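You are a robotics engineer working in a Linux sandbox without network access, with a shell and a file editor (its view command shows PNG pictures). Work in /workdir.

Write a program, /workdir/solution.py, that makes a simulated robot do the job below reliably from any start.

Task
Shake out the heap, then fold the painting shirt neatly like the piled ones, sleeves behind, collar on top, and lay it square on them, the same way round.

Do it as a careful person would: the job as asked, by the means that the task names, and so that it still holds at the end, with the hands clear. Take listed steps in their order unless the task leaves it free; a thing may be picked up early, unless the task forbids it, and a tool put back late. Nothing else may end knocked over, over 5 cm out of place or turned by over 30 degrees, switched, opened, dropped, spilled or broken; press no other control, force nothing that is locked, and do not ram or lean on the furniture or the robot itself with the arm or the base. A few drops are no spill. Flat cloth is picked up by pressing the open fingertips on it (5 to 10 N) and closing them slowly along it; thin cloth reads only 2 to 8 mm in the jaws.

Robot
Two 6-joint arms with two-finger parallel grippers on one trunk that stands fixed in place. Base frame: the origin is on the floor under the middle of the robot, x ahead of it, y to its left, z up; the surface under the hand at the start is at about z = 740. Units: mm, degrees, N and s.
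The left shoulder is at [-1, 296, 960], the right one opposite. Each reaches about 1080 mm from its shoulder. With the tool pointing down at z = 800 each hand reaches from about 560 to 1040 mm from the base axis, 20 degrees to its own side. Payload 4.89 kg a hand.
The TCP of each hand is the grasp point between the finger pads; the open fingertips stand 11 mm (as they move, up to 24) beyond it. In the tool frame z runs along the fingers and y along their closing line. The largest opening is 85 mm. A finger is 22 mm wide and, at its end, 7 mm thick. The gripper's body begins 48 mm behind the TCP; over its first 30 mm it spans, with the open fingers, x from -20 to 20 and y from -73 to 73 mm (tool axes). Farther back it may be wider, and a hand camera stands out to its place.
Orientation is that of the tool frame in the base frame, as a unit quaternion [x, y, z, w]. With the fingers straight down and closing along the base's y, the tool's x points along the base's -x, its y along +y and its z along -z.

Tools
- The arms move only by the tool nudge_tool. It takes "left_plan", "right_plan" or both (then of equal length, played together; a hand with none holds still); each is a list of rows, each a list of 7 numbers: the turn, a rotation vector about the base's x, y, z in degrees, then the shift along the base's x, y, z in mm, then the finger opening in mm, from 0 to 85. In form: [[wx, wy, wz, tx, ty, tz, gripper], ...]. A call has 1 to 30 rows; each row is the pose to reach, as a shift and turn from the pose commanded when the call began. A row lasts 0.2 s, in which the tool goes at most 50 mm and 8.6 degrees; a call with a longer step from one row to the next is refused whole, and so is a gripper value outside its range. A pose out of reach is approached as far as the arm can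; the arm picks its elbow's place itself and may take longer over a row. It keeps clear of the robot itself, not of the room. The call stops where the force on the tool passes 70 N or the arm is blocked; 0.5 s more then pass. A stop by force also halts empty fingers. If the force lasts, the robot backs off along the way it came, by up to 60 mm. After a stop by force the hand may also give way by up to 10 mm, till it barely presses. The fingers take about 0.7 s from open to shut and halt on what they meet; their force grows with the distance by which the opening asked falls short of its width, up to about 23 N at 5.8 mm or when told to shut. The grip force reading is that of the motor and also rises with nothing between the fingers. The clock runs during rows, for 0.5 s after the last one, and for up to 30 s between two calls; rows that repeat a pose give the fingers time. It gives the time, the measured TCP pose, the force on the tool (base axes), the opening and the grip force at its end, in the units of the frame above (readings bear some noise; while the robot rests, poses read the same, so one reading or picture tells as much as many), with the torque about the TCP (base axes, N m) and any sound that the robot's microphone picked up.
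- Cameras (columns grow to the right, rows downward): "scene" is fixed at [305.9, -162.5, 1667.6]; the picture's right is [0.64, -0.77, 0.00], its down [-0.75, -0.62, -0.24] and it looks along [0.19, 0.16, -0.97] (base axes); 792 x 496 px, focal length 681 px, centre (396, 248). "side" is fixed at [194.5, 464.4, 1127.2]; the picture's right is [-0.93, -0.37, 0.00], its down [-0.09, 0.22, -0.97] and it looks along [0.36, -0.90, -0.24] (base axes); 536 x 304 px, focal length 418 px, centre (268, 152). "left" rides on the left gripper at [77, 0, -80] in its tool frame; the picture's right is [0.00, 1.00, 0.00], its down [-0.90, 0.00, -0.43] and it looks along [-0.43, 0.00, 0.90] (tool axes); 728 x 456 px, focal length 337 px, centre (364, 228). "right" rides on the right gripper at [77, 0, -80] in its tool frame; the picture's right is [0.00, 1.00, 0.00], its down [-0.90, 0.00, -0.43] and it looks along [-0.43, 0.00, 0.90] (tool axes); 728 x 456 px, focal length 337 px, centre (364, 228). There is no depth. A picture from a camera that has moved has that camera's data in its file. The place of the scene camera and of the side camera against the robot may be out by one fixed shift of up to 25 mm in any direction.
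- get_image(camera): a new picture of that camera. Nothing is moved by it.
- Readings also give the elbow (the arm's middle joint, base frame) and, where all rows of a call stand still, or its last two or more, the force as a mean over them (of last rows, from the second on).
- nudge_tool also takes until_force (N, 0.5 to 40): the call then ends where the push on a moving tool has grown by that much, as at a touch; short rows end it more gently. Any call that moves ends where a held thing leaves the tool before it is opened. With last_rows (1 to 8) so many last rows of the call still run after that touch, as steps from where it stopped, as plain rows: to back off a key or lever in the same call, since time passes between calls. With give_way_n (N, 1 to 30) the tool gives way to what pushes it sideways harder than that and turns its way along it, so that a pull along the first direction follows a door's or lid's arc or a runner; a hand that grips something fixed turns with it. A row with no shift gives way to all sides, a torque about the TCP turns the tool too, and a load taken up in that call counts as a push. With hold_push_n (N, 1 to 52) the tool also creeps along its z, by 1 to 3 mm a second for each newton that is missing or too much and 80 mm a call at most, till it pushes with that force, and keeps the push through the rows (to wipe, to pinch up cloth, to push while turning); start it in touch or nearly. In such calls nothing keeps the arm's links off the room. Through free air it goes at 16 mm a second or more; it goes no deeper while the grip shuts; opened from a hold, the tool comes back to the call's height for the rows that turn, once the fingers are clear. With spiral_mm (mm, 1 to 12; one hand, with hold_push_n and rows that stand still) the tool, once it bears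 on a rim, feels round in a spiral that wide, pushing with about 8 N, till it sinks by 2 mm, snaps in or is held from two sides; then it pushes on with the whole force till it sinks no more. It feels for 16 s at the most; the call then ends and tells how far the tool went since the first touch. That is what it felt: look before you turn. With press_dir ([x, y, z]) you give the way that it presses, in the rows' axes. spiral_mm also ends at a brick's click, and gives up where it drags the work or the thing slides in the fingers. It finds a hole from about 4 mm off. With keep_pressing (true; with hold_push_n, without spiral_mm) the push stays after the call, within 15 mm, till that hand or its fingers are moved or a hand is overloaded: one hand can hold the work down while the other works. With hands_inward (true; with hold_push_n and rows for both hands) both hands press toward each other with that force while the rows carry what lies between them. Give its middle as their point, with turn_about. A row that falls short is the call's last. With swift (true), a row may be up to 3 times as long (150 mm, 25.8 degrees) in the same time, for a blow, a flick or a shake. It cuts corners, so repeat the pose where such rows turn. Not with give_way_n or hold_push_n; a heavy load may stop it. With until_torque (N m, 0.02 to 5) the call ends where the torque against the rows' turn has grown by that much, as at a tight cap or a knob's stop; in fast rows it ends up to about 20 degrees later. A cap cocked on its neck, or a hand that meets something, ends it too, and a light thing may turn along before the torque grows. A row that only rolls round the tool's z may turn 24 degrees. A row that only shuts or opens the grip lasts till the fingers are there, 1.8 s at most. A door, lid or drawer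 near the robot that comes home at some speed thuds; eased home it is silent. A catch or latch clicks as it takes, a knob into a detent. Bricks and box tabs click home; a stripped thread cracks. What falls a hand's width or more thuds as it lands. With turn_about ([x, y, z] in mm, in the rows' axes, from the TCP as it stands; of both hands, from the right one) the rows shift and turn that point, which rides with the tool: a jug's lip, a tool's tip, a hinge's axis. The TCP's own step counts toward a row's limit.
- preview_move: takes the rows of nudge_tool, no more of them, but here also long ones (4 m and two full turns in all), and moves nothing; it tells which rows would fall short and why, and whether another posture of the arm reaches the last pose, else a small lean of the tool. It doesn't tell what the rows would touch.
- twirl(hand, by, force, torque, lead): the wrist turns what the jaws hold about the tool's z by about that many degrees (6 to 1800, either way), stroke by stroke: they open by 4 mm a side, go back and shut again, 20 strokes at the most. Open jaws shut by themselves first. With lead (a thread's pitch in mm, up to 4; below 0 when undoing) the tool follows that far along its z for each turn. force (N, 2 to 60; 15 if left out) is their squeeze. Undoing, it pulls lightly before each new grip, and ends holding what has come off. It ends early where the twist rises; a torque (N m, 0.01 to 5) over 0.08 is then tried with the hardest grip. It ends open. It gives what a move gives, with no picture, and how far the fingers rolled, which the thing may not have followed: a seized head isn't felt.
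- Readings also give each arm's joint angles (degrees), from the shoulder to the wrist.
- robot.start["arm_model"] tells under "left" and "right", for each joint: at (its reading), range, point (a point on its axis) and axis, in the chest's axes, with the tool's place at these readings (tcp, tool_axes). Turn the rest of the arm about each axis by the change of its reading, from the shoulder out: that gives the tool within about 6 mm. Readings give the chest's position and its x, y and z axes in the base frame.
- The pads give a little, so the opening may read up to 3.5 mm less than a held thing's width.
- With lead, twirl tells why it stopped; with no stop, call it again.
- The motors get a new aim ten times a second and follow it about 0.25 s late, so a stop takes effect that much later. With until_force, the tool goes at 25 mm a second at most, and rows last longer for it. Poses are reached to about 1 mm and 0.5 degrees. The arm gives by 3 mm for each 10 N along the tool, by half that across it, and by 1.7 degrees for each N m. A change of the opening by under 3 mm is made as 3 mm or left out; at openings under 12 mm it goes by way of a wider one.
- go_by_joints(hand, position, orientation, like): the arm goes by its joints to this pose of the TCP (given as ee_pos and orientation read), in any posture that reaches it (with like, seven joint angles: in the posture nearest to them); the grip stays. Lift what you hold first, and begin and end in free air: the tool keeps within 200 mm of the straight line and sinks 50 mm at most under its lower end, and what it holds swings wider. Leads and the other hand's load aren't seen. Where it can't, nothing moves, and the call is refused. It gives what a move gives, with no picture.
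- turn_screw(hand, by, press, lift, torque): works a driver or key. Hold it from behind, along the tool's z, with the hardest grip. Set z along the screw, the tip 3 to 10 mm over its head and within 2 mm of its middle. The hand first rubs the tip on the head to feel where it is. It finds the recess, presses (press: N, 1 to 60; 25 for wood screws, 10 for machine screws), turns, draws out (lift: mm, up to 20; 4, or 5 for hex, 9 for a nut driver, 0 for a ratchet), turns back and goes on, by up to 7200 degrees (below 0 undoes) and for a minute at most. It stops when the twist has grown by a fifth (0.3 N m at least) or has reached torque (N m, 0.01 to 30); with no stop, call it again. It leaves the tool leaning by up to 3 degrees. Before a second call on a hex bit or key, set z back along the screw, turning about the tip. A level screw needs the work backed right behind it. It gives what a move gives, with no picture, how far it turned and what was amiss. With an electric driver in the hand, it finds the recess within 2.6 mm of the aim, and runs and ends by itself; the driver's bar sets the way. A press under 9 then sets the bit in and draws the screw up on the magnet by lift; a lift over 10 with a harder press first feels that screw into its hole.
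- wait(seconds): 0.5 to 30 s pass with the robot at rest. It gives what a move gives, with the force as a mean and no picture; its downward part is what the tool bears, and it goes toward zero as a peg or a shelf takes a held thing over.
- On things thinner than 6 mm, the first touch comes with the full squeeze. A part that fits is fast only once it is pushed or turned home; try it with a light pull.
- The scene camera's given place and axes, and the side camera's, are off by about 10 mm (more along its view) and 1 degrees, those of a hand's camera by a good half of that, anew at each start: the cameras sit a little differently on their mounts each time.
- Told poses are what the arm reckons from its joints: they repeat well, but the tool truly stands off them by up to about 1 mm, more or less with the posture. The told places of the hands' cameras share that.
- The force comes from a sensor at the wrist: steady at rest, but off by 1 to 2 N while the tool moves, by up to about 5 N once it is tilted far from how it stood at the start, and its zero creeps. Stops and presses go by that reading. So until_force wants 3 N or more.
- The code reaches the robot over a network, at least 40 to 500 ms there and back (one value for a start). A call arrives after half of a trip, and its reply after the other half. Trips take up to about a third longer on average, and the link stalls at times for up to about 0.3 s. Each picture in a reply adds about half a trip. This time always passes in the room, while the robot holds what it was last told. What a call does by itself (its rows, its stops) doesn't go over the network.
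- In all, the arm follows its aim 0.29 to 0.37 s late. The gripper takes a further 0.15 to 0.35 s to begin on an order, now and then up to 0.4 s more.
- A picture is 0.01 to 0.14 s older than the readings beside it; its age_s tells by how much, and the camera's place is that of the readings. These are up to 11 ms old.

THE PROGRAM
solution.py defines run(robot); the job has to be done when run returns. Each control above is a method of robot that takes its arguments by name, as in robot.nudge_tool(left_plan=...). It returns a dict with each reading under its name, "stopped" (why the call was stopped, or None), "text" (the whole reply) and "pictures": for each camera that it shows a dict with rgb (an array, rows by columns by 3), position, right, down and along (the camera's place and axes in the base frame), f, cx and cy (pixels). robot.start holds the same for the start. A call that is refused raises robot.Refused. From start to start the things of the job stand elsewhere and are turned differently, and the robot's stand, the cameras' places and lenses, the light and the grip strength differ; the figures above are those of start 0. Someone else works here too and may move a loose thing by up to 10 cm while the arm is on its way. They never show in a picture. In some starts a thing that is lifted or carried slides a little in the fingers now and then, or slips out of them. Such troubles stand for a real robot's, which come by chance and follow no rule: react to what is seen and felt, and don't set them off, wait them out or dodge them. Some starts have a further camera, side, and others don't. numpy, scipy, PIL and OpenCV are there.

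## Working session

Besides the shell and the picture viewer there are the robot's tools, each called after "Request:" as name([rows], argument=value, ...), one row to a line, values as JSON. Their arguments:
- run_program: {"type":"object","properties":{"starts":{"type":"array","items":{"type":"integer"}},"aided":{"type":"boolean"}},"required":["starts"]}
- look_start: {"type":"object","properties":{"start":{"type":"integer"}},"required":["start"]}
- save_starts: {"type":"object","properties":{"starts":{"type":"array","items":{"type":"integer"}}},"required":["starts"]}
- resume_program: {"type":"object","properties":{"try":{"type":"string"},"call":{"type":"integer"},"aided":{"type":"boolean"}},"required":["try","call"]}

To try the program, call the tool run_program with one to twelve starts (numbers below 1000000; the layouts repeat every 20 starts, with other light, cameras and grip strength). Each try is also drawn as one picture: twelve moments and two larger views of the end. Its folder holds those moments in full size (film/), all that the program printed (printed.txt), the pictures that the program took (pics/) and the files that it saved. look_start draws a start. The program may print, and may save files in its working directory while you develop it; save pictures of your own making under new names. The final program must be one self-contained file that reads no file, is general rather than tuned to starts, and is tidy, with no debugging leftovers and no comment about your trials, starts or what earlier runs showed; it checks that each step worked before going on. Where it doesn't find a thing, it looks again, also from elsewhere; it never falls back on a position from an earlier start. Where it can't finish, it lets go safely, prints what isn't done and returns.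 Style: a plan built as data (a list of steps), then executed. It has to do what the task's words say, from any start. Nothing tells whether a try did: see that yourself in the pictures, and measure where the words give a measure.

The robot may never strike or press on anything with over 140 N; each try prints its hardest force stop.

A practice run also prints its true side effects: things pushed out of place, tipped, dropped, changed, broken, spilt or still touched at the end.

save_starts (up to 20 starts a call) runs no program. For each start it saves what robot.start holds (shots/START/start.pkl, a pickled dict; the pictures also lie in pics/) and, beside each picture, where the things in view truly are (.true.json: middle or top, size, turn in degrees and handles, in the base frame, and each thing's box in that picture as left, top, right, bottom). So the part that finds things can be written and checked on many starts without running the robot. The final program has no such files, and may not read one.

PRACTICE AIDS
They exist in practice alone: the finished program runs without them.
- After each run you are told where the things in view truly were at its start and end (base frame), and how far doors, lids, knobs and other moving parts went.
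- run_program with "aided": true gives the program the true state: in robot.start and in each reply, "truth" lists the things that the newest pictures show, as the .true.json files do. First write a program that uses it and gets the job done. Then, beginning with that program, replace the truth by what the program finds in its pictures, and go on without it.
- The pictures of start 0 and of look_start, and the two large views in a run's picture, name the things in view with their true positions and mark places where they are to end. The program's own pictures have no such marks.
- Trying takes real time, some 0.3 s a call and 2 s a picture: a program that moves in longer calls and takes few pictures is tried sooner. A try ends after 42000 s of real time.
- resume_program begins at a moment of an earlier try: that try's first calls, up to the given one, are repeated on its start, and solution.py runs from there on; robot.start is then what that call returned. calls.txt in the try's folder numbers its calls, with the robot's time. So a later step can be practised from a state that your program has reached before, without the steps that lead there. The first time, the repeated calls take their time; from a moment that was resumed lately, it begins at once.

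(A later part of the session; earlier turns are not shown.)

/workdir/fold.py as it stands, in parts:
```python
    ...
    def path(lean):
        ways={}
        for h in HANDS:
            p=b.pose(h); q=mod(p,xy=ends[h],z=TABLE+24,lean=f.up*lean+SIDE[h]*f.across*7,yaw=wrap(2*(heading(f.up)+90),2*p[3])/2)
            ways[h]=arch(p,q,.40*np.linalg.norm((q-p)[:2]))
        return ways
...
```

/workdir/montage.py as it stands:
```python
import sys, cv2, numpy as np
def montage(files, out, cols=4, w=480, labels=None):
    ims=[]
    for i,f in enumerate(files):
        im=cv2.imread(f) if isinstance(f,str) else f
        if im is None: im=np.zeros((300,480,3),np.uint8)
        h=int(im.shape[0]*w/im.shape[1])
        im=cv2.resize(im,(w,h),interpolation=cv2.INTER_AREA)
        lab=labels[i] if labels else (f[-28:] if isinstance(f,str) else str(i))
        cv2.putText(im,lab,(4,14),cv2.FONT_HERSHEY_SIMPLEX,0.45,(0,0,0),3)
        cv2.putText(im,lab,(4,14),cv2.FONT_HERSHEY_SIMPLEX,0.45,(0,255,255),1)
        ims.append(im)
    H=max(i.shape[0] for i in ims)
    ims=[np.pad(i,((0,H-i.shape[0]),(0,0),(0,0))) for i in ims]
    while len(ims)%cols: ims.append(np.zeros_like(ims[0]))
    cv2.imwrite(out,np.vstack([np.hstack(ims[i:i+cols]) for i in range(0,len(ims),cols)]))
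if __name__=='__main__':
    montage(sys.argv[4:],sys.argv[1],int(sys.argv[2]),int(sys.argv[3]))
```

```bash
cd /workdir && for n in 0 5 16 19 20 25 36 39 40 45 56 59; do echo "-- $n"; grep -E 'ready|pushed|variant|   T|TROUBLE' runs/026_start$n/log.txt | sed -E 's/ l:.* r:/ r:/' | cut -c1-150; done
```

```text
-- 0
   T 771.0 [-0.0, 0.0] 0.0
   T 750.0 [-9.7, 2.4] -3.0
[ready] t=8.5  r:[446, -648, 771, 76, 0, 0] F[0.7, 0.1, -0.3] g85.3
[pushed] t=12.8  r:[443, -493, 765, 106, 0, 0] F[0.1, -1.5, 2.4] g85.3
variant (3, 90, 10)
   T 771.0 [-5.9, -50.9] -8.0
   T 750.0 [-18.7, -46.2] -11.0
[ready] t=21.6  r:[443, -493, 772, 106, 0, 0] F[0.8, 0.9, 0.3] g85.3
[pushed] t=26.0  r:[446, -648, 766, 76, 0, 0] F[1.3, 1.6, 2.0] g85.3
variant (3, 90, 10)
   T 771.0 [-17.2, 9.4] 5.0
   T 750.0 [-27.9, 8.0] 3.0
-- 5
   T 771.0 [0.0, 0.0] 0.0
   T 750.0 [-6.6, 7.3] -3.0
[ready] t=11.4  r:[466, -688, 768, 66, 0, 0] F[-0.2, -0.1, 0.2] g85.1
[pushed] t=17.0  r:[481, -484, 764, 106, 0, 0] F[-0.5, -2.9, 6.0] g85.6
variant (6, 90, 10)
   T 771.0 [-4.6, -15.6] -5.0
   T 750.0 [-18.5, -7.1] -7.0
[ready] t=26.6  r:[481, -483, 768, 106, 0, 0] F[0.2, 0.7, -0.2] g85.1
[pushed] t=32.3  r:[466, -688, 764, 66, 0, 0] F[-0.6, 2.8, 6.9] g85.6
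variant (6, 90, 10)
   T 771.0 [-10.0, 4.5] 2.0
   T 750.0 [-17.6, 12.2] 0.0
-- 16
   T 771.0 [-0.0, -0.0] 0.0
   T 750.0 [-10.3, -1.6] -3.0
[ready] t=8.7  r:[416, -638, 765, 82, 0, 0] F[1.1, 0.0, 3.5] g85.6
[pushed] t=12.6  r:[407, -508, 762, 107, 0, 0] F[0.6, -4.1, 11.1] g85.6
variant (10, 90, 10)
   T 771.0 [-0.4, -2.7] -2.0
   T 750.0 [-13.5, 5.8] -4.0
[ready] t=20.9  r:[405, -507, 765, 107, 0, 0] F[0.1, 0.4, 2.6] g85.2
[pushed] t=24.8  r:[416, -636, 762, 82, 0, 0] F[0.4, 4.9, 11.5] g85.6
variant (10, 90, 10)
   T 771.0 [-2.7, 2.4] 0.0
   T 750.0 [-13.0, 0.8] -3.0
-- 19
   T 771.0 [-0.0, 0.0] 0.0
   T 750.0 [-5.7, 6.4] -2.0
[ready] t=12.4  r:[374, -635, 763, 62, 0, 0] F[-0.8, 0.8, 8.2] g85.5
[pushed] t=17.2  r:[409, -486, 762, 92, 0, 0] F[-0.4, -6.6, 13.5] g85.5
variant (15, 90, 10)
   T 771.0 [-1.0, -2.3] 0.0
   T 750.0 [-11.2, 2.3] -3.0
[ready] t=29.2  r:[409, -483, 763, 92, 0, 0] F[-0.6, 0.4, 7.3] g85.5
[pushed] t=34.0  r:[375, -634, 762, 62, 0, 0] F[2.9, 5.7, 14.9] g85.5
variant (15, 90, 10)
   T 771.0 [-0.9, -1.8] 1.0
   T 750.0 [-6.1, 5.5] -2.0
-- 20
   T 771.0 [-0.0, 0.0] 0.0
   T 750.0 [-9.7, 2.4] -3.0
[ready] t=8.7  r:[446, -648, 768, -14, 0, 0] F[0.0, -0.2, 0.4] g85.2
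[pushed] t=11.6  r:[444, -493, 764, 16, 0, 0] F[-1.0, -2.2, 3.3] g85.6
variant (6, 0, 20)
   T 771.0 [-2.6, -33.3] -7.0
   T 750.0 [-16.4, -28.9] -11.0
[ready] t=18.6  r:[444, -492, 768, 16, 0, 0] F[-0.3, -0.3, 1.4] g85.2
[pushed] t=21.8  r:[446, -648, 764, -14, 0, 0] F[-0.2, 1.4, 3.7] g85.6
variant (6, 0, 20)
   T 771.0 [-7.0, 9.0] 1.0
   T 750.0 [-17.0, 10.4] -2.0
-- 25
   T 771.0 [0.0, 0.0] 0.0
   T 750.0 [-6.6, 7.3] -3.0
[ready] t=11.4  r:[466, -688, 765, -24, 0, 0] F[0.1, -0.6, 1.7] g85.1
[pushed] t=15.5  r:[481, -485, 762, 16, 0, 0] F[-0.3, -4.7, 9.9] g86.1
variant (10, 0, 20)
   T 771.0 [-3.5, -12.1] -2.0
   T 750.0 [-16.4, -3.4] -4.0
[ready] t=25.7  r:[480, -483, 766, 16, 0, 0] F[0.4, -0.3, 2.6] g85.1
[pushed] t=29.8  r:[467, -688, 762, -24, 0, 0] F[0.9, 3.9, 9.4] g86.1
variant (10, 0, 20)
   T 771.0 [-6.8, 1.9] 0.0
   T 750.0 [-13.9, 10.6] -2.0
-- 36
   T 771.0 [-0.0, -0.0] 0.0
   T 750.0 [-10.5, -2.6] -3.0
[ready] t=10.3  r:[416, -636, 762, -8, 0, 0] F[-1.7, 1.0, 12.3] g85.5
[pushed] t=14.4  r:[408, -510, 761, 17, 0, 1] F[0.0, -5.2, 20.9] g86.7
variant (20, 0, 10)
   T 771.0 [-1.2, -7.1] -1.0
   T 750.0 [-13.0, 0.8] -3.0
[ready] t=23.1  r:[406, -506, 762, 17, 0, 0] F[-3.3, 0.4, 12.1] g85.5
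[pushed] t=27.3  r:[416, -633, 761, -8, 0, 0] F[-1.7, 8.5, 20.5] g86.1
variant (20, 0, 10)
   T 771.0 [-1.5, -3.8] -1.0
   T 750.0 [-11.9, -5.4] -3.0
-- 39
   T 771.0 [-0.0, 0.0] 0.0
   T 750.0 [-6.5, 6.9] -2.0
[ready] t=9.7  r:[337, -760, 742, -118, -21, -40] F[-1.3, 0.4, 1.0] g85.3
[pushed] t=15.0  r:[437, -577, 745, -88, 1, -45] F[-2.0, -2.6, 6.2] g86.1
variant (45, 85, 25)
   T 771.0 [6.1, -5.1] 0.0
   T 750.0 [-4.7, -11.5] -3.0
[ready] t=25.1  r:[430, -355, 742, 92, -2, 45] F[1.5, -1.3, 1.0] g85.3
[pushed] t=30.4  r:[441, -563, 748, 62, 21, 40] F[3.1, 6.0, 14.4] g86.7
variant (45, 85, 25)
   T 771.0 [13.2, 7.7] -3.0
   T 750.0 [2.7, 17.8] 1.0
-- 40
   T 771.0 [-0.0, 0.0] 0.0
   T 750.0 [-9.7, 2.4] -3.0
[ready] t=8.2  r:[439, -782, 739, -104, -7, -29] F[0.0, 0.4, 0.0] g85.1
[pushed] t=13.3  r:[494, -580, 738, -74, 8, -29] F[-0.4, -1.1, 1.6] g85.1
variant (30, 85, 25)
   T 771.0 [5.4, -7.0] 3.0
   T 750.0 [-4.9, -3.8] 1.0
[ready] t=21.4  r:[431, -358, 738, 106, -8, 29] F[-0.1, -0.6, 0.0] g85.1
[pushed] t=26.5  r:[495, -558, 742, 76, 7, 29] F[-1.3, 5.4, 11.3] g86.0
variant (30, 85, 25)
   T 771.0 [8.5, 1.0] 3.0
   T 750.0 [-4.4, 3.2] 6.0
-- 45
   T 771.0 [0.0, 0.0] 0.0
   T 750.0 [-6.6, 7.3] -3.0
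[ready] t=8.9  r:[434, -823, 734, -113, -6, -14] F[0.5, -0.2, 0.9] g85.2
[pushed] t=15.4  r:[532, -574, 735, -74, 4, -15] F[0.4, -0.8, -0.4] g85.2
variant (15, 85, 25)
   T 771.0 [3.1, -6.1] 2.0
   T 750.0 [-7.5, -1.8] 1.0
[ready] t=24.6  r:[466, -345, 734, 106, -4, 15] F[-0.3, 0.9, 0.1] g85.2
[pushed] t=31.1  r:[531, -605, 734, 66, 6, 14] F[0.6, 0.3, 0.5] g85.2
variant (15, 85, 25)
   T 771.0 [10.3, 0.9] -2.0
   T 750.0 [5.1, 6.5] -3.0
-- 56
   T 771.0 [-0.0, -0.0] 0.0
   T 750.0 [-10.5, -2.6] -3.0
[ready] t=11.1  r:[399, -763, 742, -98, -6, -45] F[3.3, -2.2, -3.3] g85.3
[pushed] t=15.4  r:[433, -595, 744, -73, 13, -43] F[3.4, -2.7, -0.3] g85.3
variant (45, 85, 0)
   T 771.0 [6.2, -3.8] 3.0
   T 750.0 [-4.6, -6.1] 2.0
[ready] t=27.7  r:[368, -385, 742, 107, -13, 43] F[-3.7, 0.7, 0.8] g85.3
[pushed] t=32.0  r:[430, -543, 744, 82, 6, 45] F[-3.7, 3.9, 4.5] g86.0
variant (45, 85, 0)
   T 771.0 [17.1, 6.7] -3.0
   T 750.0 [5.4, 2.3] -1.0
-- 59
   T 771.0 [-0.0, 0.0] 0.0
   T 750.0 [-6.5, 6.9] -2.0
[ready] t=8.3  r:[331, -771, 731, -118, 0, 0] F[-0.4, -0.3, 0.8] g85.1
[pushed] t=13.5  r:[437, -589, 731, -88, 0, 0] F[-0.1, -0.6, 0.1] g85.1
variant (0, 85, 25)
   T 771.0 [6.0, -2.1] 4.0
   T 750.0 [-6.0, -1.5] 1.0
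[ready] t=21.8  r:[429, -342, 731, 92, 0, 0] F[-0.2, 0.5, 1.0] g85.1
[pushed] t=27.0  r:[445, -554, 731, 62, 0, 0] F[-0.7, 0.7, 0.0] g85.1
variant (0, 85, 25)
   T 771.0 [15.3, 3.2] -2.0
   T 750.0 [8.2, 4.7] -3.0
```

```bash
cd /workdir && python -c "
from montage import montage
import glob,os
fs=[]
for n in (2,7,1):
    f=sorted(glob.glob(f'runs/024_start{n}/pics/*_right.png'),key=lambda f:int(os.path.basename(f).split('_')[0]))
    fs+=[f[-4],f[-3],f[-1]]
montage(fs,'tmp/m.png',3,620)
"
```

```text
(no output)
```

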